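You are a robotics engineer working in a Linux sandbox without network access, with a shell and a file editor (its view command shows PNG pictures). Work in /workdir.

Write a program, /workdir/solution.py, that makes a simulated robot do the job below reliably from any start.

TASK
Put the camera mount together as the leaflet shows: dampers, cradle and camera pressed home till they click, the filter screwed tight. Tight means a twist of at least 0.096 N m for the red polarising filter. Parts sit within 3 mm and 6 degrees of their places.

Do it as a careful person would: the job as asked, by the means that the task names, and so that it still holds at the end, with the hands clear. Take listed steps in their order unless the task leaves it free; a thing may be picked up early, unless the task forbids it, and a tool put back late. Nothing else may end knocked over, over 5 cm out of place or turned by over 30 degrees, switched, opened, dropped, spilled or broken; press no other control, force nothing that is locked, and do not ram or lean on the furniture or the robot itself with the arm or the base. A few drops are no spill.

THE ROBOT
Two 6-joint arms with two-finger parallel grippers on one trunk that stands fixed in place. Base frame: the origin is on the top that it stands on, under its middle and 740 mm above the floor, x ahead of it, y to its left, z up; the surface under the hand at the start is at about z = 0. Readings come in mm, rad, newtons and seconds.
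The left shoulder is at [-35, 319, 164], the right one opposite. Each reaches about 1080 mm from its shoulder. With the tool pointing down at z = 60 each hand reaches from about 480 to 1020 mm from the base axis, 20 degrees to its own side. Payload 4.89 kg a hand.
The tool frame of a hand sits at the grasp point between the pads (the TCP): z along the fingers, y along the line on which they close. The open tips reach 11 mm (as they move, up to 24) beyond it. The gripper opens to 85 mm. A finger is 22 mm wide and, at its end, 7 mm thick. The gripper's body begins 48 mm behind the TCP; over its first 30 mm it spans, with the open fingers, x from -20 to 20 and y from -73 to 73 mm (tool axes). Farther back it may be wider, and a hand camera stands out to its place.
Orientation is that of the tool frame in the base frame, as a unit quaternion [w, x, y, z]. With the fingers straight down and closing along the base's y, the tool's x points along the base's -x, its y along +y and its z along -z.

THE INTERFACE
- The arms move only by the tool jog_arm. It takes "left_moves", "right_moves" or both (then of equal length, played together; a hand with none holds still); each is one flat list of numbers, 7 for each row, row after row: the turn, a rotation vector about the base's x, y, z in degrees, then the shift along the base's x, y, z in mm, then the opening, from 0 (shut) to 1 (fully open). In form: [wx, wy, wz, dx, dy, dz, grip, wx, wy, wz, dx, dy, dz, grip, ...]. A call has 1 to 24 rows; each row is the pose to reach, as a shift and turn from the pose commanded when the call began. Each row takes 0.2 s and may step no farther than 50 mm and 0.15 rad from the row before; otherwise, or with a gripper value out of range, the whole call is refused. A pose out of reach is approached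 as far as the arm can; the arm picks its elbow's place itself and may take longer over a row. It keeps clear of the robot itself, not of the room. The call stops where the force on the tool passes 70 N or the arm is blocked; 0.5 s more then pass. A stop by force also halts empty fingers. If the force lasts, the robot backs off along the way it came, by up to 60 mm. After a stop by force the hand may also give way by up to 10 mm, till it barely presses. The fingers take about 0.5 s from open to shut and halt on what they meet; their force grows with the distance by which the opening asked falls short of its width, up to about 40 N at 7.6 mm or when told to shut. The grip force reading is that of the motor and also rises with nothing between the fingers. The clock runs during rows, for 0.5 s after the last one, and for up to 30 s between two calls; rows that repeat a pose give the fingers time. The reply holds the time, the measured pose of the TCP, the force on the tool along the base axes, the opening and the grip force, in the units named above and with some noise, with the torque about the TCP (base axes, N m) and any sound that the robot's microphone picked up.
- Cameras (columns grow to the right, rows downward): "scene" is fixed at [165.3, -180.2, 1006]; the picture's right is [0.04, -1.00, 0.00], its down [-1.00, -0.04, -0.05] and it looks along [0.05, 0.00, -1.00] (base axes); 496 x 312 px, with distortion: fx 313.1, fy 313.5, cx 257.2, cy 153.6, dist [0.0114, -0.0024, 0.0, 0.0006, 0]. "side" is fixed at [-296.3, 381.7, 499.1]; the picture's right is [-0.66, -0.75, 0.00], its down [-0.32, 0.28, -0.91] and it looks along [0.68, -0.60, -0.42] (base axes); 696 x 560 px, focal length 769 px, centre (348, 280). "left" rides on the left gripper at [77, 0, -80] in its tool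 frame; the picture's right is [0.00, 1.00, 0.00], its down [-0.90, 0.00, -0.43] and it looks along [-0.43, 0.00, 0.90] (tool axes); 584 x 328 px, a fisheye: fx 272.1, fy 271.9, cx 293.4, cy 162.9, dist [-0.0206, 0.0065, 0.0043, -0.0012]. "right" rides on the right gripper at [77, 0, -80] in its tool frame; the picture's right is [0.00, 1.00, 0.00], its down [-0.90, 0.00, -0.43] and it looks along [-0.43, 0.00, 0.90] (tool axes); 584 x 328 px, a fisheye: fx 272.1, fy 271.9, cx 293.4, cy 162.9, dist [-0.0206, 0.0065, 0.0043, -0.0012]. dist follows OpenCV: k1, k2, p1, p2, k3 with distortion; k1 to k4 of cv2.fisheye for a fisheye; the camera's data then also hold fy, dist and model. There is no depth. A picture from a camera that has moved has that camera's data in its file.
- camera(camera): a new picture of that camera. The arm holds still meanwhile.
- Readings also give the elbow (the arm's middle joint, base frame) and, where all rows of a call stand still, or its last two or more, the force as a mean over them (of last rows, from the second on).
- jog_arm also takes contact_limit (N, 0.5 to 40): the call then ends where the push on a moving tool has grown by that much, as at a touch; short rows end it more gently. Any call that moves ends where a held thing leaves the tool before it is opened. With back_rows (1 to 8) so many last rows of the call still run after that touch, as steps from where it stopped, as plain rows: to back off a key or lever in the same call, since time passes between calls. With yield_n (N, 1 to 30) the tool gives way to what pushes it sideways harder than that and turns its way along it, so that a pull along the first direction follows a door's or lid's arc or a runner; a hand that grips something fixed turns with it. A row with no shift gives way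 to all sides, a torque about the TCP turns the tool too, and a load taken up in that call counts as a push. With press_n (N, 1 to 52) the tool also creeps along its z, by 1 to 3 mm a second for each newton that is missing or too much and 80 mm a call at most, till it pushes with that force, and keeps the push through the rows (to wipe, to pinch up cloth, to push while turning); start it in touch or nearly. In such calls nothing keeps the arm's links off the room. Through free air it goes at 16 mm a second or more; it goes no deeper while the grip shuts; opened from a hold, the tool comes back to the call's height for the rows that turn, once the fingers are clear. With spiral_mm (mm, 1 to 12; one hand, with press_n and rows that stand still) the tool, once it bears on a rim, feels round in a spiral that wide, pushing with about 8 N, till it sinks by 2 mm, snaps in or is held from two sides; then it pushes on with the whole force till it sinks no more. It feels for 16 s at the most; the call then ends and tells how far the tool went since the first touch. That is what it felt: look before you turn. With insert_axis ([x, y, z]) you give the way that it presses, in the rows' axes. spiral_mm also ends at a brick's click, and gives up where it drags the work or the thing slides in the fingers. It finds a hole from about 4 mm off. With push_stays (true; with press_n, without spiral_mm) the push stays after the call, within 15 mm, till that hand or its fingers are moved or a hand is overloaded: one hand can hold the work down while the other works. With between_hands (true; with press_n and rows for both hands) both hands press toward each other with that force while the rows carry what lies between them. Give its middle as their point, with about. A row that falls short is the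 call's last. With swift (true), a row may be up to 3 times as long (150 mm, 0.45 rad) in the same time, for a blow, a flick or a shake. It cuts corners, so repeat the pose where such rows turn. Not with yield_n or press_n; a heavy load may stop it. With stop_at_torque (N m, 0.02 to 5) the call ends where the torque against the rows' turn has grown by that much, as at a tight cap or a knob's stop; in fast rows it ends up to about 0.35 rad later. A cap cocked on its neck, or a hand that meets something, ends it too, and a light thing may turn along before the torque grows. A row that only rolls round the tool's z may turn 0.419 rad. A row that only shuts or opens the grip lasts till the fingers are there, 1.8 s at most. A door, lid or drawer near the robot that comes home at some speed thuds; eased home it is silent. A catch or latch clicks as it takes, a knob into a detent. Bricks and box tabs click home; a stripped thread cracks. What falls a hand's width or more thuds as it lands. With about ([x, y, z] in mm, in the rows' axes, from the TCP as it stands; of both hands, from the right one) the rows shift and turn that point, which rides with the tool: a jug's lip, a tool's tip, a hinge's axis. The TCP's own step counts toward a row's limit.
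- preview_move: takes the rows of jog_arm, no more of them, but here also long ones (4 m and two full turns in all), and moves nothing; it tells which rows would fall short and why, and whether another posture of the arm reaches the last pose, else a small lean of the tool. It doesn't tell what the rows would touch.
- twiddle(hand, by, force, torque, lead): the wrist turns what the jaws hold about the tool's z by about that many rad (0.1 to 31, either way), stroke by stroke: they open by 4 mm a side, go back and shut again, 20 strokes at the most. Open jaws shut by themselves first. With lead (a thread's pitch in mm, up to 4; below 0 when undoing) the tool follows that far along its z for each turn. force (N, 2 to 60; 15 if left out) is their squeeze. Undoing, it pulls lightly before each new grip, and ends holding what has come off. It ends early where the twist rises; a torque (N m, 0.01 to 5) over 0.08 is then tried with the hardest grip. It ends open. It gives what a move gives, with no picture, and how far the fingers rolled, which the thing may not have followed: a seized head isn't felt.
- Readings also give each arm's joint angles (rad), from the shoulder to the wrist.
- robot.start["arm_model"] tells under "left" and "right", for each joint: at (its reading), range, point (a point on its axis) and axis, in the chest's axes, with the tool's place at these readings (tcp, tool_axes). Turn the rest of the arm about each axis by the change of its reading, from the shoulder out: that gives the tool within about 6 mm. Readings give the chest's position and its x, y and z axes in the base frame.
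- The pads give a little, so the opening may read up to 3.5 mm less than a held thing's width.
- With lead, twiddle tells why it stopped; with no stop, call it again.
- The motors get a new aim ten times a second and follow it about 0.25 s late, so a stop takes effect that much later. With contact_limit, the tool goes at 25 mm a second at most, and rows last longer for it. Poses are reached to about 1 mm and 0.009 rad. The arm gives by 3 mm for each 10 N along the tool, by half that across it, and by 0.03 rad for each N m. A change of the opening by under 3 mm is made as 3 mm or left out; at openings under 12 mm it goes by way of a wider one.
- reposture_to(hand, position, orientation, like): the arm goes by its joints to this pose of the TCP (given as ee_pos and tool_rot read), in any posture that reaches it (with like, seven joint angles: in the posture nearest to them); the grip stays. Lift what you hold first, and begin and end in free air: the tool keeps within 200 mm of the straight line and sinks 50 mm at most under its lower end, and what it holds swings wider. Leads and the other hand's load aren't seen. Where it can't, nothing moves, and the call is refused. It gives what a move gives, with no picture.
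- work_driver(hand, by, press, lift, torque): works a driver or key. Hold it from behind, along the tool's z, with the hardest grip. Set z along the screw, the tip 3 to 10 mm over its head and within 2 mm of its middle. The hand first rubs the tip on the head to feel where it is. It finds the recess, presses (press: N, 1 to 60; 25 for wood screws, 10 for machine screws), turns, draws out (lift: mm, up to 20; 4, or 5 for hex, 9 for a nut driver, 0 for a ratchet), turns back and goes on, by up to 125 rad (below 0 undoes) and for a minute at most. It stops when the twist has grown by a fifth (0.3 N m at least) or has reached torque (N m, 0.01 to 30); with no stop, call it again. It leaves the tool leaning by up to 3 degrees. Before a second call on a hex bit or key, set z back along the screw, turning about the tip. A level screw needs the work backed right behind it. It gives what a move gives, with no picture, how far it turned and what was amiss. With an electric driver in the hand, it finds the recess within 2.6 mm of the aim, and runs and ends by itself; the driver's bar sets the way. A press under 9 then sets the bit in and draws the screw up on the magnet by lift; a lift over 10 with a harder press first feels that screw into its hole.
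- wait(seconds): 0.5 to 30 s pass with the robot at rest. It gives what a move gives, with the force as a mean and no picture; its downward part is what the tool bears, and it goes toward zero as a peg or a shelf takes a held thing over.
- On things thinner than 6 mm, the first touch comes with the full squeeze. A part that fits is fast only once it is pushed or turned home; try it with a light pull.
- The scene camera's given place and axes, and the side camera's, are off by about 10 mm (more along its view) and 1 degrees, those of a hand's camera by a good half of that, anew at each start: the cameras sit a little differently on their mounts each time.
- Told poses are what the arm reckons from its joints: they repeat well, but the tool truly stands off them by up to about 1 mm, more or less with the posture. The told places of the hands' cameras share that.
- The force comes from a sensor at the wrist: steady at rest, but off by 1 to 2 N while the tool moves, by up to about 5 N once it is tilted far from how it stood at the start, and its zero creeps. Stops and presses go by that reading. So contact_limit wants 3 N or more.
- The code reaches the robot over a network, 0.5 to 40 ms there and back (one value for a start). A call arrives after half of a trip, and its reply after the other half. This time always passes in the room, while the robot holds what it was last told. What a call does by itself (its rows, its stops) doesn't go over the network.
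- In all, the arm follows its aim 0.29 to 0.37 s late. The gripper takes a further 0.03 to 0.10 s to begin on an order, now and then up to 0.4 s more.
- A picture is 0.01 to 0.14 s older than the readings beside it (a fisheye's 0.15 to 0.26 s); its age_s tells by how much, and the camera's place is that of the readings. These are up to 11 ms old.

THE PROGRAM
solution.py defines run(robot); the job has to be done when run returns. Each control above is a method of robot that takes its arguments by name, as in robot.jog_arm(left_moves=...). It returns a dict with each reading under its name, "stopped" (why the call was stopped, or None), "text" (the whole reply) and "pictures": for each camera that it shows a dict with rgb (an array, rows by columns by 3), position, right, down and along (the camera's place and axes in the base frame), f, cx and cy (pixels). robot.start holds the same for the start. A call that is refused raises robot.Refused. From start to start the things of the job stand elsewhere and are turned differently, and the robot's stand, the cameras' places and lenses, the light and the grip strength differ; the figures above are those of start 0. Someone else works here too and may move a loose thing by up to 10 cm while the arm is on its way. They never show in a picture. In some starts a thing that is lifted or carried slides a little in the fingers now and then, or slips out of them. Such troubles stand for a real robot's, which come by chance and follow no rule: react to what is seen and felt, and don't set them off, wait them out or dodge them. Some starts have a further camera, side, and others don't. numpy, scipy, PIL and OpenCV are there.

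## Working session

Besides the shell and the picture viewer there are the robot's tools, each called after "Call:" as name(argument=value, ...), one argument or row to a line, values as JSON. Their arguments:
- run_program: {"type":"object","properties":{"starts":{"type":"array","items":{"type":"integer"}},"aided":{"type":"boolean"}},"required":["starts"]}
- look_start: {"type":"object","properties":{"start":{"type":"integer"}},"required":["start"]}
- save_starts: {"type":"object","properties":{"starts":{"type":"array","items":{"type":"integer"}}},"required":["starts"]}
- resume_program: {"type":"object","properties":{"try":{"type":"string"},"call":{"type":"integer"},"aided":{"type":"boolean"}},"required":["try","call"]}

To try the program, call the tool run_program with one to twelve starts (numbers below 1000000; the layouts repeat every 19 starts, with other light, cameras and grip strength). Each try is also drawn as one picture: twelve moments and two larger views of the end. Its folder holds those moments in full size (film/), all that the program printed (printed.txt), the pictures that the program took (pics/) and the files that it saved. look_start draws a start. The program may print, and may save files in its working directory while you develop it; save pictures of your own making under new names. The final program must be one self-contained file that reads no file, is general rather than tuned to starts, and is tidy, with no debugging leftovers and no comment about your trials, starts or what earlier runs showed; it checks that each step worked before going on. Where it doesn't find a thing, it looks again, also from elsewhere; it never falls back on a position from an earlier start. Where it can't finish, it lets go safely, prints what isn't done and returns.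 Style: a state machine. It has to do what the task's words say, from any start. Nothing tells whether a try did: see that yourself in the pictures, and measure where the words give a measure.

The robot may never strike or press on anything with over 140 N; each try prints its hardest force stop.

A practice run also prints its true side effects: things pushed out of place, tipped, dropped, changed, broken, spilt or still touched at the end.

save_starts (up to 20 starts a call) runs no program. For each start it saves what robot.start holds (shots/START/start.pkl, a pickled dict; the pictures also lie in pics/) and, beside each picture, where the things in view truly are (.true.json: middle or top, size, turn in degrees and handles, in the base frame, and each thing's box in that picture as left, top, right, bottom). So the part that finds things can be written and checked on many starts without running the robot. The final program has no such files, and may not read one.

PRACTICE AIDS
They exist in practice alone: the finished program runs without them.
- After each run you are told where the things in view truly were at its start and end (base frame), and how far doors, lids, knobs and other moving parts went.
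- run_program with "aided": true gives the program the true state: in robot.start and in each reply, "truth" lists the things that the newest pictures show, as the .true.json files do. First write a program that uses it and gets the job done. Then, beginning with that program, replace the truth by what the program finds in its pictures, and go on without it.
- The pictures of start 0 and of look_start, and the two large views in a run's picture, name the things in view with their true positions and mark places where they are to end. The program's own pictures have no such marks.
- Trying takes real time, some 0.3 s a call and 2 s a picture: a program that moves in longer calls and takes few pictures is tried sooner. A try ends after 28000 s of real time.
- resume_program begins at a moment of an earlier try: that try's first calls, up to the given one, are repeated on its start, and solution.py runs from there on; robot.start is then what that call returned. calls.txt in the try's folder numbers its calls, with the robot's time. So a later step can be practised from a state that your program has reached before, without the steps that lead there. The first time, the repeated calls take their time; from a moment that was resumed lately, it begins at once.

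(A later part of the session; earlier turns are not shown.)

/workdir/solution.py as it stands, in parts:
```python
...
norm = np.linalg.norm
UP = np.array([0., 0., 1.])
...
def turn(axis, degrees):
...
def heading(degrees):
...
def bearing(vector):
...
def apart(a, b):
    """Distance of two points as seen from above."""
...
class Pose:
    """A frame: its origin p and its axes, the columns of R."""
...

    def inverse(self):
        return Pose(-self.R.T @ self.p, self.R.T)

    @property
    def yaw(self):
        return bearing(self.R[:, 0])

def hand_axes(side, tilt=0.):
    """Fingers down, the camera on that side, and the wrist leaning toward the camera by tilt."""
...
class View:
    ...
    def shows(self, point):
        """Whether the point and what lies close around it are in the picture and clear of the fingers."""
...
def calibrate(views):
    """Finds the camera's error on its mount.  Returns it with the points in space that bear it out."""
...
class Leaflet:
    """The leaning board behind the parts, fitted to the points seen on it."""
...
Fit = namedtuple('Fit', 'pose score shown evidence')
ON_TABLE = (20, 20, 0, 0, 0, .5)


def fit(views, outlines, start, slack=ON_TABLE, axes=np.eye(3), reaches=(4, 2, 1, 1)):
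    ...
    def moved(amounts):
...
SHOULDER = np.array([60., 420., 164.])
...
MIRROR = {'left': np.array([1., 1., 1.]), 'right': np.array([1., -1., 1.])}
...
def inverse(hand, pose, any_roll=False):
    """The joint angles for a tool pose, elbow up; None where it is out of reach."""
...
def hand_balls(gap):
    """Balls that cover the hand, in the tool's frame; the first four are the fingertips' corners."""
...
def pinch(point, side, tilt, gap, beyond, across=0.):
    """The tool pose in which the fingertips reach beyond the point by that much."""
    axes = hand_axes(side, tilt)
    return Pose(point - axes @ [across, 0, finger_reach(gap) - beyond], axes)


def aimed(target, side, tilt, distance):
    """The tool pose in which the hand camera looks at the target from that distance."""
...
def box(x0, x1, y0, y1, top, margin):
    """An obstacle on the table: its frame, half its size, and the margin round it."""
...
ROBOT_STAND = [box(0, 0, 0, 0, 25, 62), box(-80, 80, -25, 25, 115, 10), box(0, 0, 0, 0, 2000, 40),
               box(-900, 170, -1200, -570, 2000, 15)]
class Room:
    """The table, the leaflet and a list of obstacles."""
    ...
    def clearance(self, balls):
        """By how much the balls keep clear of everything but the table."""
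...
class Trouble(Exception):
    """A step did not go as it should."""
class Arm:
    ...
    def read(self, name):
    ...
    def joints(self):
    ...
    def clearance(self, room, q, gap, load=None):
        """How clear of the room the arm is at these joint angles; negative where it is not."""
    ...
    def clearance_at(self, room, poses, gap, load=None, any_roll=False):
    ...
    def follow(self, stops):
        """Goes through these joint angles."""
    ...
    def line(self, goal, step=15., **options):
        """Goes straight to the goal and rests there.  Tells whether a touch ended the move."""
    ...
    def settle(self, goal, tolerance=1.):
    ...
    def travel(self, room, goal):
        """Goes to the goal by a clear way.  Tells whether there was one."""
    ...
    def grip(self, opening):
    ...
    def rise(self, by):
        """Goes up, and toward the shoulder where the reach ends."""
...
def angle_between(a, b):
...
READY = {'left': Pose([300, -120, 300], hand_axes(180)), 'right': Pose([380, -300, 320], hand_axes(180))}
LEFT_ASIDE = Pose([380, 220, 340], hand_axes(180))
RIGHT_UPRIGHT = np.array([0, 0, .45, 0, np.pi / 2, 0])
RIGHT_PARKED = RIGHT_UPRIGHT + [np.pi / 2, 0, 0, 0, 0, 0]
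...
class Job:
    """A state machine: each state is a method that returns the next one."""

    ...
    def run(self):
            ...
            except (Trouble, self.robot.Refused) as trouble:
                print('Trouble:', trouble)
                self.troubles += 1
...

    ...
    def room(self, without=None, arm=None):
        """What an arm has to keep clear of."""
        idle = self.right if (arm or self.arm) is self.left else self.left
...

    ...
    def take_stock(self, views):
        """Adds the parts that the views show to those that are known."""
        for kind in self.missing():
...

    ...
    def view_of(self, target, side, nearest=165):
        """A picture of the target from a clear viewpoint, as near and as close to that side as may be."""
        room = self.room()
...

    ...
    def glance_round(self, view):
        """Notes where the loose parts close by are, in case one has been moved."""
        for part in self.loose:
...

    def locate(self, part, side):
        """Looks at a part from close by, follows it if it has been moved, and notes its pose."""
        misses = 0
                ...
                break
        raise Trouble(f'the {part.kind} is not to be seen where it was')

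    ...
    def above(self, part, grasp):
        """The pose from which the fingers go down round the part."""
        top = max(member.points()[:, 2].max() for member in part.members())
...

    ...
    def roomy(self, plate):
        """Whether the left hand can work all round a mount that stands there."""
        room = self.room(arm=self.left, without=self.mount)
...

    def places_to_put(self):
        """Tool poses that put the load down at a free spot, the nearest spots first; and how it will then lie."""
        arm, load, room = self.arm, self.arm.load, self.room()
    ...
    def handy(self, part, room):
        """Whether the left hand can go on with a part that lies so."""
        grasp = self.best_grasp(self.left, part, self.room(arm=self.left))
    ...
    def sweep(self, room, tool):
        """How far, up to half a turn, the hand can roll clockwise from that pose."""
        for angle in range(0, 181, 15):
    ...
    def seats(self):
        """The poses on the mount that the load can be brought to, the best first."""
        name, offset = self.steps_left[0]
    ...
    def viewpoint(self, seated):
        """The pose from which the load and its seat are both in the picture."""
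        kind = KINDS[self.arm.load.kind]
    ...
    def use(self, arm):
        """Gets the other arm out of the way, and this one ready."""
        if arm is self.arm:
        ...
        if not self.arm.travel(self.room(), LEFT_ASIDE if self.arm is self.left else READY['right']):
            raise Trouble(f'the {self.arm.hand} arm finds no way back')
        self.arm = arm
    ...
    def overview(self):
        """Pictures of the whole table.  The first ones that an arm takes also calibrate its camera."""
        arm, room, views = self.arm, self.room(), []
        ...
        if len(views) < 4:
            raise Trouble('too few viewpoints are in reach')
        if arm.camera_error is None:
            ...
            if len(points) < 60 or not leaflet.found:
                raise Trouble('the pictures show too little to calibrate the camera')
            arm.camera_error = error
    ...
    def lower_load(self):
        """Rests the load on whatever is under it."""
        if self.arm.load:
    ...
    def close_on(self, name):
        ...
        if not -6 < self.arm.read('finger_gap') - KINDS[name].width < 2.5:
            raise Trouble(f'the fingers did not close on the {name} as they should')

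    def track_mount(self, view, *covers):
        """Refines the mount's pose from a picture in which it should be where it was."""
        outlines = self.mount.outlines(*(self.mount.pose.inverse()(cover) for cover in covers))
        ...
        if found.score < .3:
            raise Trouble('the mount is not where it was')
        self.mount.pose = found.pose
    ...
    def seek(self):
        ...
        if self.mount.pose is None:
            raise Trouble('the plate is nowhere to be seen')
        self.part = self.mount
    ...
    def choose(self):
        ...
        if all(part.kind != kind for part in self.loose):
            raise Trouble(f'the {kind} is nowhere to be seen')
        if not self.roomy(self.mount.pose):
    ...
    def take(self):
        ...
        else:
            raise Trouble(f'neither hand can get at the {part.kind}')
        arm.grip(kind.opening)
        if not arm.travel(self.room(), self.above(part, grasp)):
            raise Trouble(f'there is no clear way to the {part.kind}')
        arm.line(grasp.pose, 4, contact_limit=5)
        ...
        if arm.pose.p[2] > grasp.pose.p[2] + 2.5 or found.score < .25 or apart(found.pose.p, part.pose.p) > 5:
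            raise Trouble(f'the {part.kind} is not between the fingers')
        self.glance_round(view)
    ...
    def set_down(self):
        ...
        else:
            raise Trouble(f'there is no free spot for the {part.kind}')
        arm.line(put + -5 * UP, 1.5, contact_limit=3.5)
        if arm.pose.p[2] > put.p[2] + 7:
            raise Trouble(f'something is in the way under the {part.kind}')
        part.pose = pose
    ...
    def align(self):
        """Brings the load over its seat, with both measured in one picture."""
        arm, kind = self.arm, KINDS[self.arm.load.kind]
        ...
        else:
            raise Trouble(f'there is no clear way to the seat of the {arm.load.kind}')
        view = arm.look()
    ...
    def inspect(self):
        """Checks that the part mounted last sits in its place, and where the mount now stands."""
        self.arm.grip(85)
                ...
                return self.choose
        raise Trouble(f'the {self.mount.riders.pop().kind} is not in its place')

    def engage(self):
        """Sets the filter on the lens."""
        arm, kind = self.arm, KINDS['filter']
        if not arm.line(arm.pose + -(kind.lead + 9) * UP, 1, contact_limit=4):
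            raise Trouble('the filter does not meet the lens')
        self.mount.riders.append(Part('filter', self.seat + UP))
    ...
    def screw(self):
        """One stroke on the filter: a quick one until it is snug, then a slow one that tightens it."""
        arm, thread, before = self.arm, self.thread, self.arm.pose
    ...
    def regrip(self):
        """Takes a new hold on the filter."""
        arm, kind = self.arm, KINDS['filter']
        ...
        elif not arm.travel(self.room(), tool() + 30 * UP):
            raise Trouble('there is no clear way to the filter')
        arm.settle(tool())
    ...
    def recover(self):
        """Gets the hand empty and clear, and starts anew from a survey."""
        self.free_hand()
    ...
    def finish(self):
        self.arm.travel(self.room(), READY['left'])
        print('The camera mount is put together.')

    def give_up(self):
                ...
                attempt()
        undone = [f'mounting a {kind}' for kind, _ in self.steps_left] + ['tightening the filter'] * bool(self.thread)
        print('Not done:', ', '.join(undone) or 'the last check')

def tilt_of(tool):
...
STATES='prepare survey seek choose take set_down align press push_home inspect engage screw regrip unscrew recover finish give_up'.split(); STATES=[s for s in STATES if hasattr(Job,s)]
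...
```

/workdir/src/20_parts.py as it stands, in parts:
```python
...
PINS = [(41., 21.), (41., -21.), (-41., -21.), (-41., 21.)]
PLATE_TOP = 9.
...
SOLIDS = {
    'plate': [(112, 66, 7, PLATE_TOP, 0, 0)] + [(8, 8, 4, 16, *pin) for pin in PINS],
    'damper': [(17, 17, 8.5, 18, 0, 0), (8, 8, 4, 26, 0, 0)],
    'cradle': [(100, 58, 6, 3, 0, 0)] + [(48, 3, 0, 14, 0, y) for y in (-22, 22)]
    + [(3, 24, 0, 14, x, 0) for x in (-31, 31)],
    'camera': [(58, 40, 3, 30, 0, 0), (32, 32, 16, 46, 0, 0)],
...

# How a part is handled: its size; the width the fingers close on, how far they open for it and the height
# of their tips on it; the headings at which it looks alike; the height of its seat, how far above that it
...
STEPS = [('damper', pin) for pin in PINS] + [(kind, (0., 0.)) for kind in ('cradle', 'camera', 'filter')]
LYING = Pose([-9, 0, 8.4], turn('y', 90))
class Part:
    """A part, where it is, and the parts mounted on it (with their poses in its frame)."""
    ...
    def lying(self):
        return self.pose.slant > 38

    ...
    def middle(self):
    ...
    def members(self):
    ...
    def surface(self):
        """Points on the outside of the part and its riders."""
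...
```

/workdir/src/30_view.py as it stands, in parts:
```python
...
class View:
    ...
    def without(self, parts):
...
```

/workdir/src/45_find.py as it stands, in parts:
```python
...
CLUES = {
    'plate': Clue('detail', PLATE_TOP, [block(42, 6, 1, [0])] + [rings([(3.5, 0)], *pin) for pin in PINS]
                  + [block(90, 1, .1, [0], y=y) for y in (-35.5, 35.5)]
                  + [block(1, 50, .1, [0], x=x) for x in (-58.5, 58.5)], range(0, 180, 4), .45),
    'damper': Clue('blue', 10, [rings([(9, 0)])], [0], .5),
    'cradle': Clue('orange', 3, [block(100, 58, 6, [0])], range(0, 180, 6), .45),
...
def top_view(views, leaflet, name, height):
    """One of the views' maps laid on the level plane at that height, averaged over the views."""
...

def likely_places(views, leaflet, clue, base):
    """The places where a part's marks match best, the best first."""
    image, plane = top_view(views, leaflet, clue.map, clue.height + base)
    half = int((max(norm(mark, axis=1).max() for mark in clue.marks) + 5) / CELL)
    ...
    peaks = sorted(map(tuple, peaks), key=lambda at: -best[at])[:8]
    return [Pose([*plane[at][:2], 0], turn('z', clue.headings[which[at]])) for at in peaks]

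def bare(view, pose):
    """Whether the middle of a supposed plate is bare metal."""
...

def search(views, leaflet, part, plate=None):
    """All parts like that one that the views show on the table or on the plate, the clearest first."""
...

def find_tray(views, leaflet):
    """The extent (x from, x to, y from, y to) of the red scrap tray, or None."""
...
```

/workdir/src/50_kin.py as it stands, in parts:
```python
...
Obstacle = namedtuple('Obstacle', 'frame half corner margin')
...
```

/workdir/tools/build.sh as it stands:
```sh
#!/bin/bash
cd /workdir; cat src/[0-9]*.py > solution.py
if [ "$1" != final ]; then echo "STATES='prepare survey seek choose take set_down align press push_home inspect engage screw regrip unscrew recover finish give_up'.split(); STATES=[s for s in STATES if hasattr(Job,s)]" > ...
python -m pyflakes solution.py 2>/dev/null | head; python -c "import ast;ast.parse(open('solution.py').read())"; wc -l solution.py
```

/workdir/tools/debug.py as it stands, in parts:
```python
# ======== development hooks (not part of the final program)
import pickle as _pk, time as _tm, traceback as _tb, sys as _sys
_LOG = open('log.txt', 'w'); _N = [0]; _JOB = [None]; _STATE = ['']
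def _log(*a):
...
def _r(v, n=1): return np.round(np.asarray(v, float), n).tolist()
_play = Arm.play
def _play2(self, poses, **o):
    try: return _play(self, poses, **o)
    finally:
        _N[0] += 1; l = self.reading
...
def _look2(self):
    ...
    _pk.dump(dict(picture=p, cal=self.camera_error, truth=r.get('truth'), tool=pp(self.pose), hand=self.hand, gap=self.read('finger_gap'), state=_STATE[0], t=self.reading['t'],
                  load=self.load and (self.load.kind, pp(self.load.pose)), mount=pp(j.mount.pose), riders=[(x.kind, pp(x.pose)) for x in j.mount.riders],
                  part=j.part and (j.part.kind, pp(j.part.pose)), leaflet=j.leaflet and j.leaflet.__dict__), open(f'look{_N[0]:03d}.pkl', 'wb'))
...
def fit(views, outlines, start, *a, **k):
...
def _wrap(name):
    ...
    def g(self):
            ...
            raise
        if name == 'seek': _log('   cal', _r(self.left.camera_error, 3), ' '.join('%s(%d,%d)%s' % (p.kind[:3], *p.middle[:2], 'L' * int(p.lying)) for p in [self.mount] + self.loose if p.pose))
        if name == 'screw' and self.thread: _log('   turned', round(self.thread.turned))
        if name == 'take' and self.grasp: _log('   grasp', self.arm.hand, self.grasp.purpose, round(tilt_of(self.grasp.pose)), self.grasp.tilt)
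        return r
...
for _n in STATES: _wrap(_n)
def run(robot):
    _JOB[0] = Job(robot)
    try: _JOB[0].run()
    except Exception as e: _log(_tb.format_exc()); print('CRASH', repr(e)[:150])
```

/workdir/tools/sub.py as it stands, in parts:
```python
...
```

```bash
cd /workdir && cat > /tmp/e.py <<'E'
import sys; sys.path.insert(0,'tools')
from sub import sub
def between(f,a,b):
    s=open(f).read(); i=s.index(a); return s[i:s.index(b,i)] if b else s[i:]
# ---- parts
sub(between('src/20_parts.py',"# How a part is handled:","STEPS ="),'''# How a part is handled: its size; the widths the fingers close on (the usual one first), how far they open
# for it and the height of their tips on it; the headings at which it looks alike; the height of its seat, how
# far above that it first touches, the push that sends it home, and how far the hand steps back to see the seat.
Kind = namedtuple('Kind', 'size widths opening tips alike seat lead push step_back')
ROUND = range(0, 360, 15)
KINDS = {
    'plate': Kind((112, 66, 16), [66], 85, 1.5, (0, 180), 0, 0, 0, 0),
    'damper': Kind((17, 17, 26), [17], 36, 4.5, ROUND, PLATE_TOP, 7, 25, 0),
    'cradle': Kind((100, 58, 14), [47, 65], 68, 5.5, (0, 180), 27, 8, 34, 45),
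    'camera': Kind((58, 40, 46), [40, 58], 64, 15, (0, 180), 30, 11, 32, 20),
    'filter': Kind((35, 35, 11), [34], 55, 2.5, ROUND, 72.5, 3.5, 10, 35),
}
''')
sub("return self.pose.slant > 38","return self.kind not in ('plate', 'cradle') and self.pose.slant > 38")
# ---- search
sub(between('src/45_find.py',"def likely_places","    image, plane = top_view(views, leaflet, clue.map"),'''def likely_places(views, leaflet, clue, height):
    """How well, and where, a part's marks match at that height; the best place first."""
''')
sub("clue.map, clue.height + base)","clue.map, height)")
sub("    return [Pose([*plane[at][:2], 0], turn('z', clue.headings[which[at]])) for at in peaks]","    return [(best[at], Pose(plane[at], turn('z', clue.headings[which[at]]))) for at in peaks]")
sub(between('src/45_find.py',"def search(","def find_tray"),'''def level_guesses(views, leaflet, part, clue, plate):
    """For each likely place, the poses in which the part may stand or lie there on the table or the plate."""
    for _, marks in likely_places(views, leaflet, clue, clue.height + KINDS['cradle'].seat * part.cradled):
        on_plate = bool(plate) and np.all(abs(plate.inverse()(marks.p)[:2]) < (57, 34))
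        place = Pose([*marks.p[:2], PLATE_TOP * on_plate], marks.R)
        yaws = (0, 180) if part.riders else range(0, 180, 15) if part.kind == 'camera' else [0]
        lying = range(0, 360, 45) if part.kind == 'damper' else []
        yield [place.turned(yaw) for yaw in yaws] + [place.turned(yaw) @ LYING for yaw in lying]


def fallen_guesses(views, leaflet, part, clue):
    """For each likely place, at any height, poses of the part at all sorts of slants."""
    matches = sorted((m for height in range(8, 90, 10) for m in likely_places(views, leaflet, clue, height)),
                     key=lambda match: -match[0])
    places = [place for k, (_, place) in enumerate(matches) if all(apart(place.p, p.p) > 15 for _, p in matches[:k])]
    yaws = (0, 180) if len(clue.headings) > 1 else range(0, 360, 30)
    spins = [0] if KINDS[part.kind].alike is ROUND else (0, 90)
    from_marks = Pose([0, 0, -clue.height - KINDS['cradle'].seat * part.cradled])
    for place in places[:4]:
        yield [(place.turned(yaw + spin) @ Pose([0, 0, 0], turn('y', slant))).turned(-spin) @ from_marks
               for yaw, spin, slant in itertools.product(yaws, spins, (12, 40, 65, 90))]


def search(views, leaflet, part, plate=None, fallen=False):
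    """All parts like that one that the views show, the clearest first.  A fallen one may lie anyhow."""
    kind = 'cradle' if part.cradled else part.kind
    clue, outlines, finds = CLUES[kind], part.outlines(), []
    guesses = [(starts, ON_TABLE, 1) for starts in level_guesses(views, leaflet, part, clue, plate)]
    if fallen:
        guesses += [(starts, ANYHOW, .9) for starts in fallen_guesses(views, leaflet, part, clue)]
    for starts, slack, trust in guesses:
        place = starts[0].p
        nearest = sorted(views, key=lambda v: norm(v.pose.p - place) + 1e3 * (not v.shows(place)))[:3 + fallen]
        rough = sorted((fit(nearest, outlines, start, slack, reaches=(5, 3)) for start in starts),
                       key=lambda f: -f.evidence)
        best = max((fit(nearest, outlines, f.pose, slack) for f in rough[:3]), key=lambda f: f.evidence)
        if best.score * trust > clue.score and best.shown > .4 and (kind != 'plate' or bare(nearest[0], best.pose)):
            finds.append((best.score * trust, Part(part.kind, best.pose)))
    finds = [find for _, find in sorted(finds, key=lambda f: -f[0]) if find.surface()[:, 2].min() > -4]
    return [f for k, f in enumerate(finds) if all(apart(f.middle, g.middle) > 13 for g in finds[:k])]


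''')
sub("ON_TABLE = (20, 20, 0, 0, 0, .5)\n","ON_TABLE = (20, 20, 0, 0, 0, .5)\nANYHOW = (20, 20, 15, .4, .4, .4)\n")
sub("""    def inverse(self):
        return Pose(-self.R.T @ self.p, self.R.T)
""","""    def inverse(self):
        return Pose(-self.R.T @ self.p, self.R.T)

    def turned(self, degrees):
        return Pose(self.p, self.R @ turn('z', degrees))
""")
sub("""    return Pose(point - axes @ [across""","""    return Pose(np.array(point) - axes @ [across""")
E
python /tmp/e.py
cat > src/70_job.py <<'E'
# ---------------------------------------------------------------- ways to take a part

# The tool's pose, the width between the fingers and their opening, the tilt with which to set the part
# down, and what the grasp is good for: to mount the part, to stand it up, or only to move it.
Grasp = namedtuple('Grasp', 'pose width opening tilt purpose')


def ways_to_take(part, tight):
    """Groups of grasps, the most useful group first.  Tight ones need less room."""
    kind = KINDS[part.kind]
    play = 10 if tight else kind.opening - kind.widths[0]
    for across in (0, -6, 6) if tight else [0]:
        yield from (ways_lying if part.lying else ways_standing)(part, kind, play, across)


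def ways_standing(part, kind, play, across):
    for (crosswise, width), lean in itertools.product(enumerate(kind.widths), (0, 10, 20, 30)):
        point = [0, 0, kind.tips + 11 * np.sin(np.radians(lean))]
        purpose = 'move' if lean or crosswise or across or part.pose.slant > 1 else 'mount'
        yield [Grasp(part.pose @ pinch(point, yaw + 90 * crosswise, tilt, width, 0, across),
                     width, min(85, width + play), tilt, purpose) for yaw in kind.alike for tilt in {lean, -lean}]


def ways_lying(part, kind, play, across):
    """The hand leans toward the part's top, so that leaning the other way stands the part up."""
    downward = bearing(-part.pose.R[2])
    quarters = 0 if kind.alike is ROUND else round(downward / 90)
    frame = part.pose.turned(downward if kind.alike is ROUND else 90 * quarters)
    width, point = kind.widths[quarters % 2], [0, 0, SOLIDS[part.kind][0][3] / 2]
    slant = np.degrees(np.arctan2(-frame.R[2, 0], frame.R[2, 2]))

    def grasp(way, tilt, then, purpose):
        beyond = min(7, (7.9 - 12 * abs(np.sin(np.radians(tilt)))) / np.cos(np.radians(tilt)))
        pose = frame @ pinch(point, 90 - 90 * way, tilt - way * slant, width, beyond, across - 1)
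        return Grasp(pose, width, min(85, width + play), then, purpose)

    for tilt in (20, 15, 10):
        yield [grasp(1, tilt, max(tilt - slant, min(-45, tilt - 63)), 'stand')]
    for lean in (0, 10, 20):
        yield [grasp(way, tilt, tilt, 'move') for way in (1, -1) for tilt in {lean, -lean}]


# ---------------------------------------------------------------- the job

# Hand poses (TCP, camera side, tilt) from which the table and the leaflet are surveyed.
SURVEY = [((295, -170, 328), 180, -20), ((333, -92, 322), 110, 0), ((290, -182, 317), 20, -20),
          ((334, -217, 315), 250, -5), ((296, -170, 205), 180, 28), ((375, -157, 175), 140, 0),
          ((300, -330, 220), 110, -5)]
CLOSER_LOOKS = [(x, y) for y in (-120, -280, 30, -430) for x in (280, 420, 140)]
SPOTS = [(x, y) for x in range(170, 411, 20) for y in range(-310, -29, 20)]
SNUG, TIGHT = .1, .18     # N m
MOST_TROUBLES, MOST_GRASPS, MOST_STROKES = 14, 30, 24     # for any one step


class Thread:
    """How far the filter is screwed on, and how it is held for that: its place in the hand, the hand's axes."""

    def __init__(self, centre, axes):
        self.centre, self.axes = centre, axes
        self.push, self.turned, self.strokes, self.snug = KINDS['filter'].push, 0., 0, False


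class Job:
    """A state machine: each state is a method that returns the next one."""

    def __init__(self, robot):
        self.robot = robot
        self.left, self.right = Arm(robot, 'left'), Arm(robot, 'right')
        self.arm = self.left
        self.leaflet, self.furniture = None, list(ROBOT_STAND)
        self.mount, self.loose = Part('plate'), []
        self.felt = []            # obstacles that were felt but not seen
        self.suspects = set()     # kinds of parts that may have fallen
        self.part = self.grasp = self.seat = self.thread = None
        self.troubles = self.grasps = 0
        self.chance = np.random.default_rng(0)

    def run(self):
        state = self.prepare
        while state:
            try:
                state = state()
            except (Trouble, self.robot.Refused) as trouble:
                print('Trouble:', trouble)
                self.troubles += 1
                state = self.recover if self.troubles < MOST_TROUBLES else self.give_up

    # -- what is known

    @property
    def steps_left(self):
        return STEPS[len(self.mount.riders):]

    def parts(self, without=None):
        return [part for part in [self.mount, *self.loose] if part.pose and part is not without]

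    def fixtures(self, arm):
        """The furniture and the other arm."""
        idle = self.right if arm is self.left else self.left
        q = RIGHT_PARKED if idle is self.right else inverse('left', LEFT_ASIDE)
        x, y, z = SHOULDER * MIRROR[idle.hand]
        balls = [Obstacle(Pose(ball[:3]), (0, 0, 0), 0, ball[3] + 20) for ball in idle.balls(q, 85)]
        return [*self.furniture, *self.felt, *balls, box(x, x, y, y, z + 10, 90)]

    def room(self, without=None, arm=None):
        """What an arm has to keep clear of."""
        return Room(self.leaflet, self.fixtures(arm or self.arm), self.parts(without))

    def missing(self):
        """How many loose parts of each kind are still to be found."""
        return Counter(kind for kind, _ in self.steps_left) - Counter(part.kind for part in self.loose)

    def on_mount(self):
        """The loose parts that lie on the mount or right beside it."""
        return [part for part in self.loose
                if np.all(abs(self.mount.pose.inverse()(part.surface())[:, :2]) < (66, 43), axis=1).any()]

    def find_mount(self, views, fallen=False):
        return next((find.pose for find in search(views, self.leaflet, self.mount, fallen=fallen)), None)

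    def find_loose(self, views, kind, fallen=False, again=None):
        """The parts of that kind in the views besides the known ones; one of those may be sought again."""
        known = [member for part in self.parts(again) for member in part.members() if member.kind == kind]
        finds = search([view.without(known) for view in views], self.leaflet, Part(kind), self.mount.pose, fallen)
        return [find for find in finds if all(apart(find.middle, other.middle) > 13 for other in known)]

    def find_again(self, views, part, fallen=False):
        """The pose in which the views show that part, not far from where it was; None if they do not."""
        if part is self.mount:
            return self.find_mount(views, fallen)
        finds = sorted(self.find_loose(views, part.kind, fallen, part), key=lambda f: apart(f.middle, part.middle) // 30)
        return next((find.pose for find in finds if apart(find.middle, part.middle) < 130), None)

    def take_stock(self, views, fallen=False):
        """Adds the parts that the views show to those that are known."""
        self.mount.pose = self.mount.pose or self.find_mount(views, fallen)
        for kind, count in self.missing().items():
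            self.loose += self.find_loose(views, kind, fallen)[:count]

    # -- looking

    def view_of(self, target, side, nearest=165):
        """A picture of the target from a clear viewpoint, as near and as close to that side as may be."""
        room = self.room()
        options = sorted(itertools.product((0, 50, 120, 200), (0, -15, 15, -30, 30), range(-180, 180, 30)),
                         key=lambda o: o[0] / 50 + abs(o[1] + 3) / 15 + abs(o[2]) / 100)
        for farther, tilt, swing in options:
            if self.arm.travel(room, aimed(target, side + swing, tilt, nearest + farther)):
                return self.arm.look()
        return None

    def spot(self, part, view):
        """Like find_again, but quicker where the part is as it was."""
        found = fit([view], part.outlines(), part.pose)
        if found.score > .42 and (part is self.mount or part is not self.part):
            return found.pose
        return self.find_again([view], part)

    def glance_round(self, view):
        """Notes where the loose parts close by are, in case one has been moved."""
        for part in self.loose:
            if part is not self.part and view.shows(part.middle) and norm(part.middle - view.pose.p) < 300:
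                pose = self.spot(part, view)
                if pose and apart(pose.p, part.pose.p) > 10:
                    part.pose = pose

    def locate(self, part, side):
        """Looks at a part from close by, follows it if it has been moved, and notes its pose."""
        misses = 0
        for _ in range(6):
            aim = part.middle
            view = self.view_of(aim, side + 70 * misses, (175 if part is self.mount else 165) + 40 * misses)
            pose = view and self.spot(part, view)
            if pose:
                part.pose = pose
                self.glance_round(view)
                if apart(part.middle, aim) < 20:
                    return view
            misses += pose is None
            if misses == 3:
                break
        raise Trouble(f'the {part.kind} is not to be seen where it was')

    def examine(self, part, side):
        """Finds a part's pose; one that may have fallen is looked at from all sides."""
        self.part = part
        self.arm.grip(85)
        if part.kind not in self.suspects:
            self.locate(part, side)
            return
        views = [view for swing in (-90, 180, 90, 0) if (view := self.view_of(part.middle, side + swing, 185))]
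        pose = views and self.find_again(views, part, fallen=True)
        if not pose:
            raise Trouble(f'the {part.kind} is not to be made out')
        part.pose = pose

    # -- planning

    def above(self, part, grasp):
        """The pose from which the fingers go down round the part."""
        points = np.vstack([p.points() for p in [part, *self.parts()] if apart(p.middle, part.middle) < 120])
        top = points[norm((points - part.middle)[:, :2], axis=1) < 55, 2].max()
        way = UP - grasp.pose.R[:, 1] * grasp.pose.R[2, 1]
        return grasp.pose + (top + 12 - grasp.pose([0, 0, 23])[2]) * way / way[2]

    def best_grasp(self, arm, part, least=0):
        """The grasp that suits best of those with at least that clearance from the other parts."""
        room, bare_room = self.room(part, arm), Room(self.leaflet, self.fixtures(arm))

        def merit(grasp):
            clear = arm.clearance_at(room, [grasp.pose], grasp.opening)
            if clear < least or arm.clearance_at(bare_room, [grasp.pose], grasp.opening) < 0:
                return -np.inf
            if arm.clearance_at(self.room(arm=arm) if least else room, [self.above(part, grasp)], grasp.opening) < 0:
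                return -np.inf
            roll = inverse(arm.hand, grasp.pose)[5]
            return (min(clear, 12) + 3 * min(clear, 0) - abs(roll - arm.joints[5]) - .5 * roll ** 2
                    - 30 * abs(grasp.pose.R[2, 1]) + self.chance.normal(0, self.troubles))

        groups = [group for group in ways_to_take(part, least < 0) if arm is self.left or group[0].purpose != 'stand']
        for group in groups if least > -5 else [sum(groups, [])]:
            best = max(group, key=merit)
            if merit(best) > -np.inf:
                return best if arm is self.left else best._replace(purpose='move')
        return None

    def roomy(self, plate):
        """Whether the left hand can work all round a mount that stands there."""
        room = self.room(arm=self.left, without=self.mount)
        poses = [Pose(plate([0, 0, 100]), hand_axes(side)) for side in range(0, 360, 30)]
        poses += [Pose(plate([*pin, z]), hand_axes(plate.yaw + bearing(pin) + 180)) for pin in PINS for z in (70, 130)]
        return plate.slant < 2 and self.left.clearance_at(room, poses, 55, any_roll=True) > 3

    def handy(self, part):
        """Whether the left hand can go on with a part that lies so."""
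        if part.kind == 'plate':
            return self.roomy(part.pose)
        grasp = self.best_grasp(self.left, part)
        return grasp is not None and grasp.purpose != 'move'

    def places_to_put(self):
        """Tool poses that put the load down at a free spot, the nearest spots first; and how it will then lie."""
        arm, load, room = self.arm, self.arm.load, self.room()
        corners = np.vstack([hand_balls(self.grasp.width)[:4, :3], load.middle])
        here, body = arm.pose(load.middle), np.vstack([load.surface(), load.pose.p])
        spots = sorted(SPOTS, key=lambda spot: apart(spot, here))
        for space, spot, swing in itertools.product((28, 16), spots, (0, 30, -30, 60, -60, 90, -90, 135, -135, 180)):
            axes = hand_axes(arm.side + swing, self.grasp.tilt)
            lowest = min((body @ axes.T)[:, 2].min(), (corners @ axes.T)[:, 2].min() - 7)
            put = Pose(np.r_[spot - (axes @ load.middle)[:2], -lowest], axes)
            after = Part(load.kind, put @ load.pose)
            if not after.lying:
                after.pose = Pose([*after.pose.p[:2], 0], turn('z', after.pose.yaw))
            points = after.points()
            if room.clearance(np.c_[points, np.full(len(points), space)]) < 0:
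                continue
            if arm.clearance_at(room, [put, put + 30 * UP], min(85, self.grasp.width + 20)) > 3 and self.handy(after):
                yield put, after.pose

    def sweep(self, room, tool):
        """How far, up to half a turn, the hand can roll clockwise from that pose."""
        for angle in range(0, 181, 15):
            if self.arm.clearance_at(room, [Pose(tool.p, turn('z', -angle) @ tool.R)], KINDS['filter'].opening) < 0:
                return angle - 15
        return 180

    def seats(self):
        """The poses on the mount that the load can be brought to, the best first."""
        name, offset = self.steps_left[0]
        kind, room, beside, rated = KINDS[name], self.room(), self.room(without=self.mount), []
        for yaw in kind.alike:
            seat = Pose([*offset, kind.seat], turn('z', yaw))
            tool = self.mount.pose @ seat @ self.arm.load.pose.inverse()
            if self.arm.clearance_at(room, [self.viewpoint(tool)], self.arm.gap, self.arm.load) < 0:
                continue
            if self.arm.clearance_at(beside, [tool, tool + 40 * UP], kind.opening) < 0:
                continue
            merit = -abs(inverse('left', tool)[5] - self.arm.joints[5])
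            if name == 'damper':
                merit += 20 * heading(tool.yaw) @ heading(bearing(self.mount.pose.p - tool.p))
            elif name == 'filter':
                merit += self.sweep(beside, tool)
            rated.append((merit, yaw, seat))
        return [seat for _, _, seat in sorted(rated, reverse=True)]

    def viewpoint(self, seated):
        """The pose from which the load and its seat are both in the picture."""
        kind = KINDS[self.arm.load.kind]
        return seated + ((kind.lead + 10) * UP - kind.step_back * heading(seated.yaw))

    # -- actions that several states share

    def use(self, arm):
        """Gets the other arm out of the way, and this one ready."""
        if arm is self.arm:
            return
        if not self.arm.travel(self.room(), LEFT_ASIDE if self.arm is self.left else READY['right']):
            raise Trouble(f'the {self.arm.hand} arm finds no way back')
        self.arm = arm
        if arm is self.left:
            self.right.follow([RIGHT_UPRIGHT, RIGHT_PARKED])
        else:
            self.right.follow([RIGHT_UPRIGHT, inverse('right', READY['right'])])
            if arm.camera_error is None:
                self.overview()

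    def overview(self):
        """Pictures of the whole table.  The first ones that an arm takes also calibrate its camera."""
        arm, room, views = self.arm, self.room(), []
        arm.grip(85)
        for position, side, tilt in SURVEY:
            shift = (60, -80, 0) if arm is self.right else np.zeros(3)
            if arm.travel(room, Pose(position, hand_axes(side + 25 * self.troubles * (not self.leaflet), tilt)) + shift):
                views.append(arm.look())
        if len(views) < 4:
            raise Trouble('too few viewpoints are in reach')
        if arm.camera_error is None:
            error, points = calibrate(views)
            leaflet = self.leaflet or Leaflet(points)
            if len(points) < 60 or not leaflet.found:
                raise Trouble('the pictures show too little to calibrate the camera')
            arm.camera_error = error
            if not self.leaflet:
                self.leaflet = leaflet
                tray = find_tray(views, leaflet)
                self.furniture += [box(*tray, 26, 3)] if tray else []
                self.furniture.append(box(180, 700, (tray[2] if tray else 110) + 125, 700, 130, 10))
        return views

    def let_go(self, opening, rise):
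        self.arm.load = None
        self.arm.grip(opening)
        self.arm.rise(rise)

    def free_hand(self):
        arm = self.arm
        if arm.load:
            arm.rise(max(0, 100 - arm.pose.p[2]))
            self.set_down()
        else:
            self.let_go(max(arm.opening, min(85, arm.gap + 12)), max(30, 130 - arm.pose.p[2]))

    def lower_load(self):
        """Rests the load on whatever is under it."""
        if self.arm.load:
            self.arm.line(Pose([*self.arm.pose.p[:2], 15], self.arm.pose.R), 4, contact_limit=4)
            self.arm.load = None

    def close_on(self, name, width):
        self.arm.grip(0)
        if not -6 < self.arm.gap - width < 2.5:
            raise Trouble(f'the fingers did not close on the {name} as they should')

    def track_mount(self, view, *covers):
        """Refines the mount's pose from a picture in which it should be where it was."""
        outlines = self.mount.outlines(*(self.mount.pose.inverse()(cover) for cover in covers))
        found = fit([view], outlines, self.mount.pose, (3, 3, 0, 0, 0, .05), reaches=(3, 2, 1, 1))
        if found.score < .3:
            raise Trouble('the mount is not where it was')
        self.mount.pose = found.pose

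    def load_sits_well(self, view):
        """Measures how the load sits in the fingers, and tells whether it can be mounted so."""
        arm, before = self.arm, self.arm.load.pose
        found = fit([view], arm.load.outlines(), arm.pose @ before, (.7, 1.5, 4, 0, .03, .01), arm.pose.R)
        now = arm.pose.inverse() @ found.pose
        if found.score > .35:
            arm.load.pose = Pose(now.p, before.R)
        return found.score > .35 and abs(now.p[2] - before.p[2]) < 3 and found.pose.slant < 3

    # -- states

    def prepare(self):
        self.left.line(Pose([*self.left.pose.p[:2], LEFT_ASIDE.p[2]], LEFT_ASIDE.R), 40)
        self.left.line(LEFT_ASIDE, 40)
        self.right.follow([RIGHT_UPRIGHT + [max(self.right.joints[0], -.3), 0, 0, 0, 0, 0], RIGHT_PARKED])
        return self.survey

    def survey(self):
        """Finds all the parts afresh.  The mount may be half hidden under one that fell."""
        self.use(self.left)
        views, before = self.overview(), self.mount.pose
        self.mount.pose, self.loose, self.felt = self.find_mount(views), [], []
        if self.mount.pose is None and before:
            found = fit(views, self.mount.outlines(), before)
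            self.mount.pose = found.pose if found.score > .25 else None
        self.take_stock(views)
        if self.troubles:
            self.suspects |= set(self.missing())
            self.take_stock(views, fallen=True)
        return self.seek

    def seek(self):
        """Goes over the table from nearer by for what is still missing, and looks closely at the mount."""
        self.use(self.left)
        for x, y in CLOSER_LOOKS:
            if self.mount.pose and not self.missing():
                break
            view = self.view_of(np.array([x, y, 0.]), 150 + 50 * self.troubles, 270)
            if view:
                self.take_stock([view])
        if self.mount.pose is None:
            raise Trouble('the plate is nowhere to be seen')
        if 'plate' in self.suspects or not self.on_mount():
            self.examine(self.mount, self.arm.side)
            self.suspects.discard('plate')
        return self.inspect if self.thread else self.choose

    def choose(self):
        """Picks the part to take next: the mount if it stands badly, what lies on it, or the leaflet's next."""
        if not self.steps_left:
            return self.finish
        kind, in_the_way = self.steps_left[0][0], self.on_mount()
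        movable = kind != 'filter' and (self.mount.pose.slant > 2 or not in_the_way)
        wanted = in_the_way or [part for part in self.loose if part.kind == kind]
        if not wanted:
            raise Trouble(f'the {kind} is nowhere to be seen')

        def effort(part):
            grasp = self.best_grasp(self.left, part)
            rank = ('mount', 'stand', 'move').index(grasp.purpose) if grasp else 3
            return rank, apart(part.middle, self.mount.middle)

        self.part = self.mount if movable and not self.roomy(self.mount.pose) else min(wanted, key=effort)
        return self.take

    def take(self):
        part, watcher = self.part, None
        self.grasps += 1
        if self.grasps > MOST_GRASPS:
            return self.give_up
        for arm, least in ((self.left, 0), (self.left, -2.5), (self.right, 0), (self.left, -10), (self.right, -10)):
            grasp = self.best_grasp(arm, part, least)
            if watcher is None or grasp and arm is not watcher:
                self.use(watcher := arm)
                self.examine(part, grasp.pose.yaw if grasp else arm.side)
                grasp = self.best_grasp(arm, part, least)
            if grasp:
                break
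        else:
            raise Trouble(f'neither hand can get at the {part.kind}')
        arm.grip(grasp.opening)
        if not arm.travel(self.room(), self.above(part, grasp)):
            raise Trouble(f'there is no clear way to the {part.kind}')
        arm.line(grasp.pose, 4, contact_limit=5)
        view = arm.look()
        found = fit([view], part.outlines(), part.pose)
        if arm.pose.p[2] > grasp.pose.p[2] + 2.5 or found.score < .25 or apart(found.pose.p, part.pose.p) > 5:
            raise Trouble(f'the {part.kind} is not between the fingers')
        self.glance_round(view)
        self.close_on(part.kind, grasp.width)
        held = Pose(arm.pose.p, grasp.pose.R).inverse() @ Pose(found.pose.p, part.pose.R)
        held.p[1] = 0
        self.grasp, arm.load = grasp, Part(part.kind, held, part.riders)
        self.loose = [p for p in self.loose if p is not part]
        part.pose = None
        arm.rise(15)
        return self.align if grasp.purpose == 'mount' and part.kind == self.steps_left[0][0] else self.set_down

    def set_down(self):
        arm, part = self.arm, self.part
        for put, pose in itertools.islice(self.places_to_put(), 12):
            if arm.travel(self.room(), put + 18 * UP):
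                break
        else:
            raise Trouble(f'there is no free spot for the {part.kind}')
        arm.line(put + -6 * UP, 1.5, contact_limit=3.5)
        if arm.pose.p[2] > put.p[2] + 11:
            x, y, _ = pose.p
            self.felt.append(box(x, x, y, y, 0, 45))
            raise Trouble(f'something is in the way under the {part.kind}')
        part.pose = pose
        if part is not self.mount:
            self.loose.append(part)
        self.suspects.discard(part.kind)
        self.let_go(min(85, self.grasp.width + 20), 15 + part.points()[:, 2].max())
        return self.seek

    def align(self):
        """Brings the load over its seat, with both measured in one picture."""
        arm, kind = self.arm, KINDS[self.arm.load.kind]
        for self.seat in self.seats():
            if arm.travel(self.room(), self.viewpoint(self.mount.pose @ self.seat @ arm.load.pose.inverse())):
                break
        else:
            raise Trouble(f'there is no clear way to the seat of the {arm.load.kind}')
        view = arm.look()
        if not self.load_sits_well(view):
            return self.put_back
        self.track_mount(view, arm.pose(arm.load.surface()))
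        seated = self.mount.pose @ self.seat @ arm.load.pose.inverse()
        arm.line(seated + (kind.lead + 10) * UP)
        arm.settle(seated + (kind.lead + 3) * UP, .25)
        return self.engage if arm.load.kind == 'filter' else self.press

    def press(self):
        arm, name = self.arm, self.arm.load.kind
        kind = KINDS[name]
        arm.line(arm.pose + -(kind.lead + 5 + .42 * kind.push) * UP, 1, contact_limit=kind.push)
        if not clicked(arm.reading):
            return self.put_back
        self.mount.riders.append(Part(name, self.seat))
        self.let_go(kind.opening, kind.size[2] - kind.tips + 12)
        return self.inspect

    def put_back(self):
        """Lifts a load that will not go home off the mount, to take it anew from the table."""
        self.arm.rise(25)
        return self.set_down

    def inspect(self):
        """Checks that the part mounted last sits in its place, and where the mount now stands."""
        self.arm.grip(85)
        for swing in (0, 90, 90):
            view = self.locate(self.mount, self.arm.side + swing)
            rider = self.mount.members()[-1]
            found = fit([view], rider.outlines(), rider.pose)
            if found.score > .35 and apart(found.pose.p, rider.pose.p) < 3:
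                if self.thread:
                    return self.regrip
                self.troubles, self.grasps, self.suspects = 0, 0, set()
                return self.choose
        self.thread = None
        raise Trouble(f'the {self.mount.riders.pop().kind} is not in its place')

    def engage(self):
        """Sets the filter on the lens."""
        arm, kind = self.arm, KINDS['filter']
        if not arm.line(arm.pose + -(kind.lead + 9) * UP, 1, contact_limit=4):
            raise Trouble('the filter does not meet the lens')
        self.mount.riders.append(Part('filter', self.seat + UP))
        self.thread, arm.load = Thread(arm.load.pose.p, arm.pose.R), None
        return self.screw

    def screw(self):
        """One stroke on the filter: a quick one until it is snug, then a slow one that tightens it."""
        arm, thread, before = self.arm, self.thread, self.arm.pose
        angle = self.sweep(self.room(without=self.mount), before)
        angle, step, torque = (min(angle, 46), 2, TIGHT) if thread.snug else (angle, 8, SNUG)
        poses = [Pose(before.p, turn('z', -a) @ before.R) for a in np.r_[step:angle:step, angle]]
        stopped = arm.play(poses, press_n=thread.push, stop_at_torque=torque, about=(before.R @ thread.centre).tolist())
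        stopped = stopped and 'torque' in arm.reading['stopped']
        thread.turned += np.degrees(angle_between(before, arm.pose))
        thread.strokes += 1
        if stopped and thread.snug:
            self.mount.riders[-1].pose, self.thread = self.seat, None
            self.let_go(KINDS['filter'].opening, 30)
            return self.inspect
        if thread.strokes > MOST_STROKES:
            return self.give_up
        if thread.snug or stopped:
            thread.push = min(thread.push + 2, 16)
        thread.snug = stopped
        return self.regrip

    def regrip(self):
        """Takes a new hold on the filter."""
        arm, kind, thread = self.arm, KINDS['filter'], self.thread

        def tool():
            return Pose(self.mount.members()[-1].pose.p - thread.axes @ thread.centre, thread.axes)

        arm.grip(kind.opening)
        if norm(arm.pose.p - tool().p) < 10:
            arm.follow([inverse(arm.hand, tool())])
        elif not arm.travel(self.room(), tool() + 30 * UP):
            raise Trouble('there is no clear way to the filter')
        arm.settle(tool())
        self.track_mount(arm.look())
        arm.settle(tool(), .4)
        self.close_on('filter', kind.widths[0])
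        return self.screw

    def recover(self):
        """Gets the hand empty and clear, and starts anew from a survey."""
        self.free_hand()
        if self.part:
            self.suspects.add(self.part.kind)
        return self.survey

    def finish(self):
        self.arm.travel(self.room(), READY['left'])
        print('The camera mount is put together.')

    def give_up(self):
        for attempt in (self.free_hand, self.lower_load, self.free_hand):
            with contextlib.suppress(Trouble, self.robot.Refused):
                attempt()
        undone = [f'mounting a {kind}' for kind, _ in self.steps_left] + ['tightening the filter'] * bool(self.thread)
        print('Not done:', ', '.join(undone) or 'the last check')


def clicked(reading):
    return any(line.startswith('heard') and ('snap' in line or 'click' in line) for line in reading['text'].split('\n'))


def run(robot):
    Job(robot).run()
E
python - <<'E'
s=open('/workdir/tools/debug.py').read()
s=s.replace("import pickle as _pk,","def tilt_of(tool): return np.degrees(np.arctan2(-tool.R[2, 0], -tool.R[2, 2]))\nimport pickle as _pk,")
s=s.replace("""    try: return _play(self, poses, **o)
""","""    try:
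        if self.load and _DROP[0] and not o and _sys._getframe(1).f_code.co_name == 'follow' and _STATE[0] in ('align', 'set_down') and _RNG.random() < DROPS.get(self.load.kind, 0) and _DROPPED[self.load.kind] < DROPMAX:
            _DROPPED[self.load.kind] += 1
            k = max(0, len(poses) - 1 - int(_RNG.choice([0, 1, 2, 2, 3, 3, 4, 5, 6, 8]))); now = self.pose; rows = []; g = min(85, self.gap + 14) / 85
            for i, pose in enumerate((poses + [poses[-1]] * 3)[:k + 4]): rows += [*Rotation.from_matrix(pose.R @ now.R.T).as_rotvec(degrees=True), *(pose.p - now.p), g if i > k else 0]
            self.reading = self.robot.jog_arm(**{f'{self.hand}_moves': [float(x) for x in rows]})
            kind, self.load = self.load.kind, None
            raise Trouble(f'TEST DROP of the {kind}')
        return _play(self, poses, **o)
""")
s=s.replace("_play = Arm.play\n","_play = Arm.play; _DROP = [bool(DROPS)]; _DROPPED = Counter(); _RNG = None\n")
s=s.replace("    _JOB[0] = Job(robot)\n","    global _RNG\n    _RNG = np.random.default_rng(int(robot.start['pictures']['left']['rgb'].sum()) + SEED)\n    _JOB[0] = Job(robot)\n")
s=s.replace("load=self.load and","loose=[(x.kind, pp(x.pose)) for x in j.loose], load=self.load and")
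s=s.replace("        if name == 'take' and self.grasp: _log('   grasp', self.arm.hand, self.grasp.purpose, round(tilt_of(self.grasp.pose)), self.grasp.tilt)","        if name == 'take' and self.grasp: _log('   grasp', self.arm.hand, self.grasp.purpose, round(tilt_of(self.grasp.pose)), self.grasp.tilt, self.grasp.opening)")
s=s.replace("if name == 'seek': _log('   cal', _r(self.left.camera_error, 3), ' '.join('%s(%d,%d)%s' % (p.kind[:3], *p.middle[:2], 'L' * int(p.lying)) for p in [self.mount] + self.loose if p.pose))",
"if name == 'survey': _log('   stock', ' '.join('%s(%d,%d,%d/%d)' % (p.kind[:3], *p.middle, p.pose.slant) for p in self.parts()), dict(self.missing()) or '')")
s=s.replace("def run(robot):","""_examine = Job.examine
def _examine2(self, part, side):
    _examine(self, part, side)
    if part.kind in self.suspects: _log('   examined %s(%d,%d,%d/%d)' % (part.kind[:3], *part.middle, part.pose.slant))
Job.examine = _examine2
def run(robot):""")
open('/workdir/tools/debug.py','w').write(s)
open('/workdir/tools/build.sh','w').write('''#!/bin/bash
# usage: build.sh [final] ; env DROPS="{'damper':.3}" DROPMAX=2 SEED=0
cd /workdir; cat src/[0-9]*.py > solution.py
if [ "$1" != final ]; then echo "STATES='prepare survey seek choose take set_down align press put_back inspect engage screw regrip unscrew recover finish give_up'.split(); STATES=[s for s in STATES if hasattr(Job,s)]; DROPS=dict(${DROPS}); DROPMAX=${DROPMAX:-2}; SEED=${SEED:-0}" >> solution.py; cat tools/debug.py >> solution.py; fi
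python -m pyflakes solution.py 2>/dev/null | head; python -c "import ast;ast.parse(open('solution.py').read())"; wc -l solution.py
''')
E
tools/build.sh; python --version; python -m pyflakes --version
cat > /tmp/a.py <<'E'
exec(open('tools/dev.py').read())
# grasps agree with the old formulas?
p=Part('damper',Pose([300,-200,0],turn('z',37))@LYING.turned(23))
for g in ways_to_take(p,False):
    for x in g: print(x.purpose,x.pose.p.round(1),round(x.pose.yaw),round(np.degrees(np.arctan2(-x.pose.R[2,0],-x.pose.R[2,2]))),x.tilt,x.pose.R[2,1].round(3))
print(pinch(p.pose([0,0,9]),37,20,17,(7.9-12*np.sin(np.radians(20)))/np.cos(np.radians(20)),-1).p)
v=look('018_start3',233)
class R: start={}; Refused=Trouble
j=Job(R); j.leaflet=v.leaflet; j.mount=v.mount; j.left.reading={'left_joint angles':[.7,.2,0,1.5,1.6,1.5,.7]}; j.right.reading={'right_joint angles':[.7,.2,0,1.5,1.6,1.5,.7]}
j.loose=[p]
for least in (0,-2.5,-10):
    t=time.time(); g=j.best_grasp(j.left,p,least); print(g and g[1:],time.time()-t)
    q=Part('damper',Pose([320,-200,0])); t=time.time(); g=j.best_grasp(j.left,q,least); print(g and g[1:],time.time()-t)
t=time.time(); print([f.middle for f in search([v],v.leaflet,Part('camera'))],time.time()-t)
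E
python /tmp/a.py
```

```text
1501 solution.py
Python 3.13.15
stand [ 306.1 -195.4   26.3] 37 20 -45 0.0
stand [ 304.6 -196.5   26. ] 37 15 -48 0.0
stand [ 303.2 -197.6   25.5] 37 10 -53 0.0
move [ 300.8 -199.4   24.9] 37 0 0 0.0
move [ 299.2 -200.6   24.9] -143 0 0 -0.0
move [ 303.2 -197.6   25.5] 37 10 10 0.0
move [ 298.3 -201.2   25.9] 37 -10 -10 0.0
move [ 296.8 -202.4   25.5] -143 10 10 -0.0
move [ 301.7 -198.8   25.9] -143 -10 -10 -0.0
move [ 306.1 -195.4   26.3] 37 20 20 0.0
move [ 295.4 -203.4   27. ] 37 -20 -20 0.0
move [ 293.9 -204.6   26.3] -143 20 20 -0.0
move [ 304.6 -196.6   27. ] -143 -20 -20 -0.0
[ 306.06484854 -195.42980882   26.34057517]
(17, 36, -45, 'stand') 0.006130218505859375
(17, 36, 0, 'mount') 0.023747920989990234
(17, 27, -45, 'stand') 0.007436990737915039
(17, 27, 0, 'mount') 0.03161478042602539
(17, 27, -20, 'move') 0.0933835506439209
(17, 27, -30, 'move') 1.0900166034698486
[array([ 254.52471687, -385.05559478,   18.4       ]), array([  86.52957494, -575.30529862,   18.4       ])] 0.9809377193450928
python3.13: No module named pyflakes
```

```bash
cd /workdir && cat > /tmp/e.py <<'E'
import sys; sys.path.insert(0,'tools')
from sub import sub
sub("""        return [find for find in finds if all(apart(find.middle, other.middle) > 13 for other in known)]
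""","""        robot = Room(None, ROBOT_STAND + [box(x, x, y, y, z, 70) for x, y, z in SHOULDER * list(MIRROR.values())])
        return [find for find in finds if all(apart(find.middle, other.middle) > 13 for other in known)
                and robot.clearance(np.r_[find.middle, -10][None]) > 0]
""")
E
python /tmp/e.py; tools/build.sh
```

```text
1503 solution.py
```

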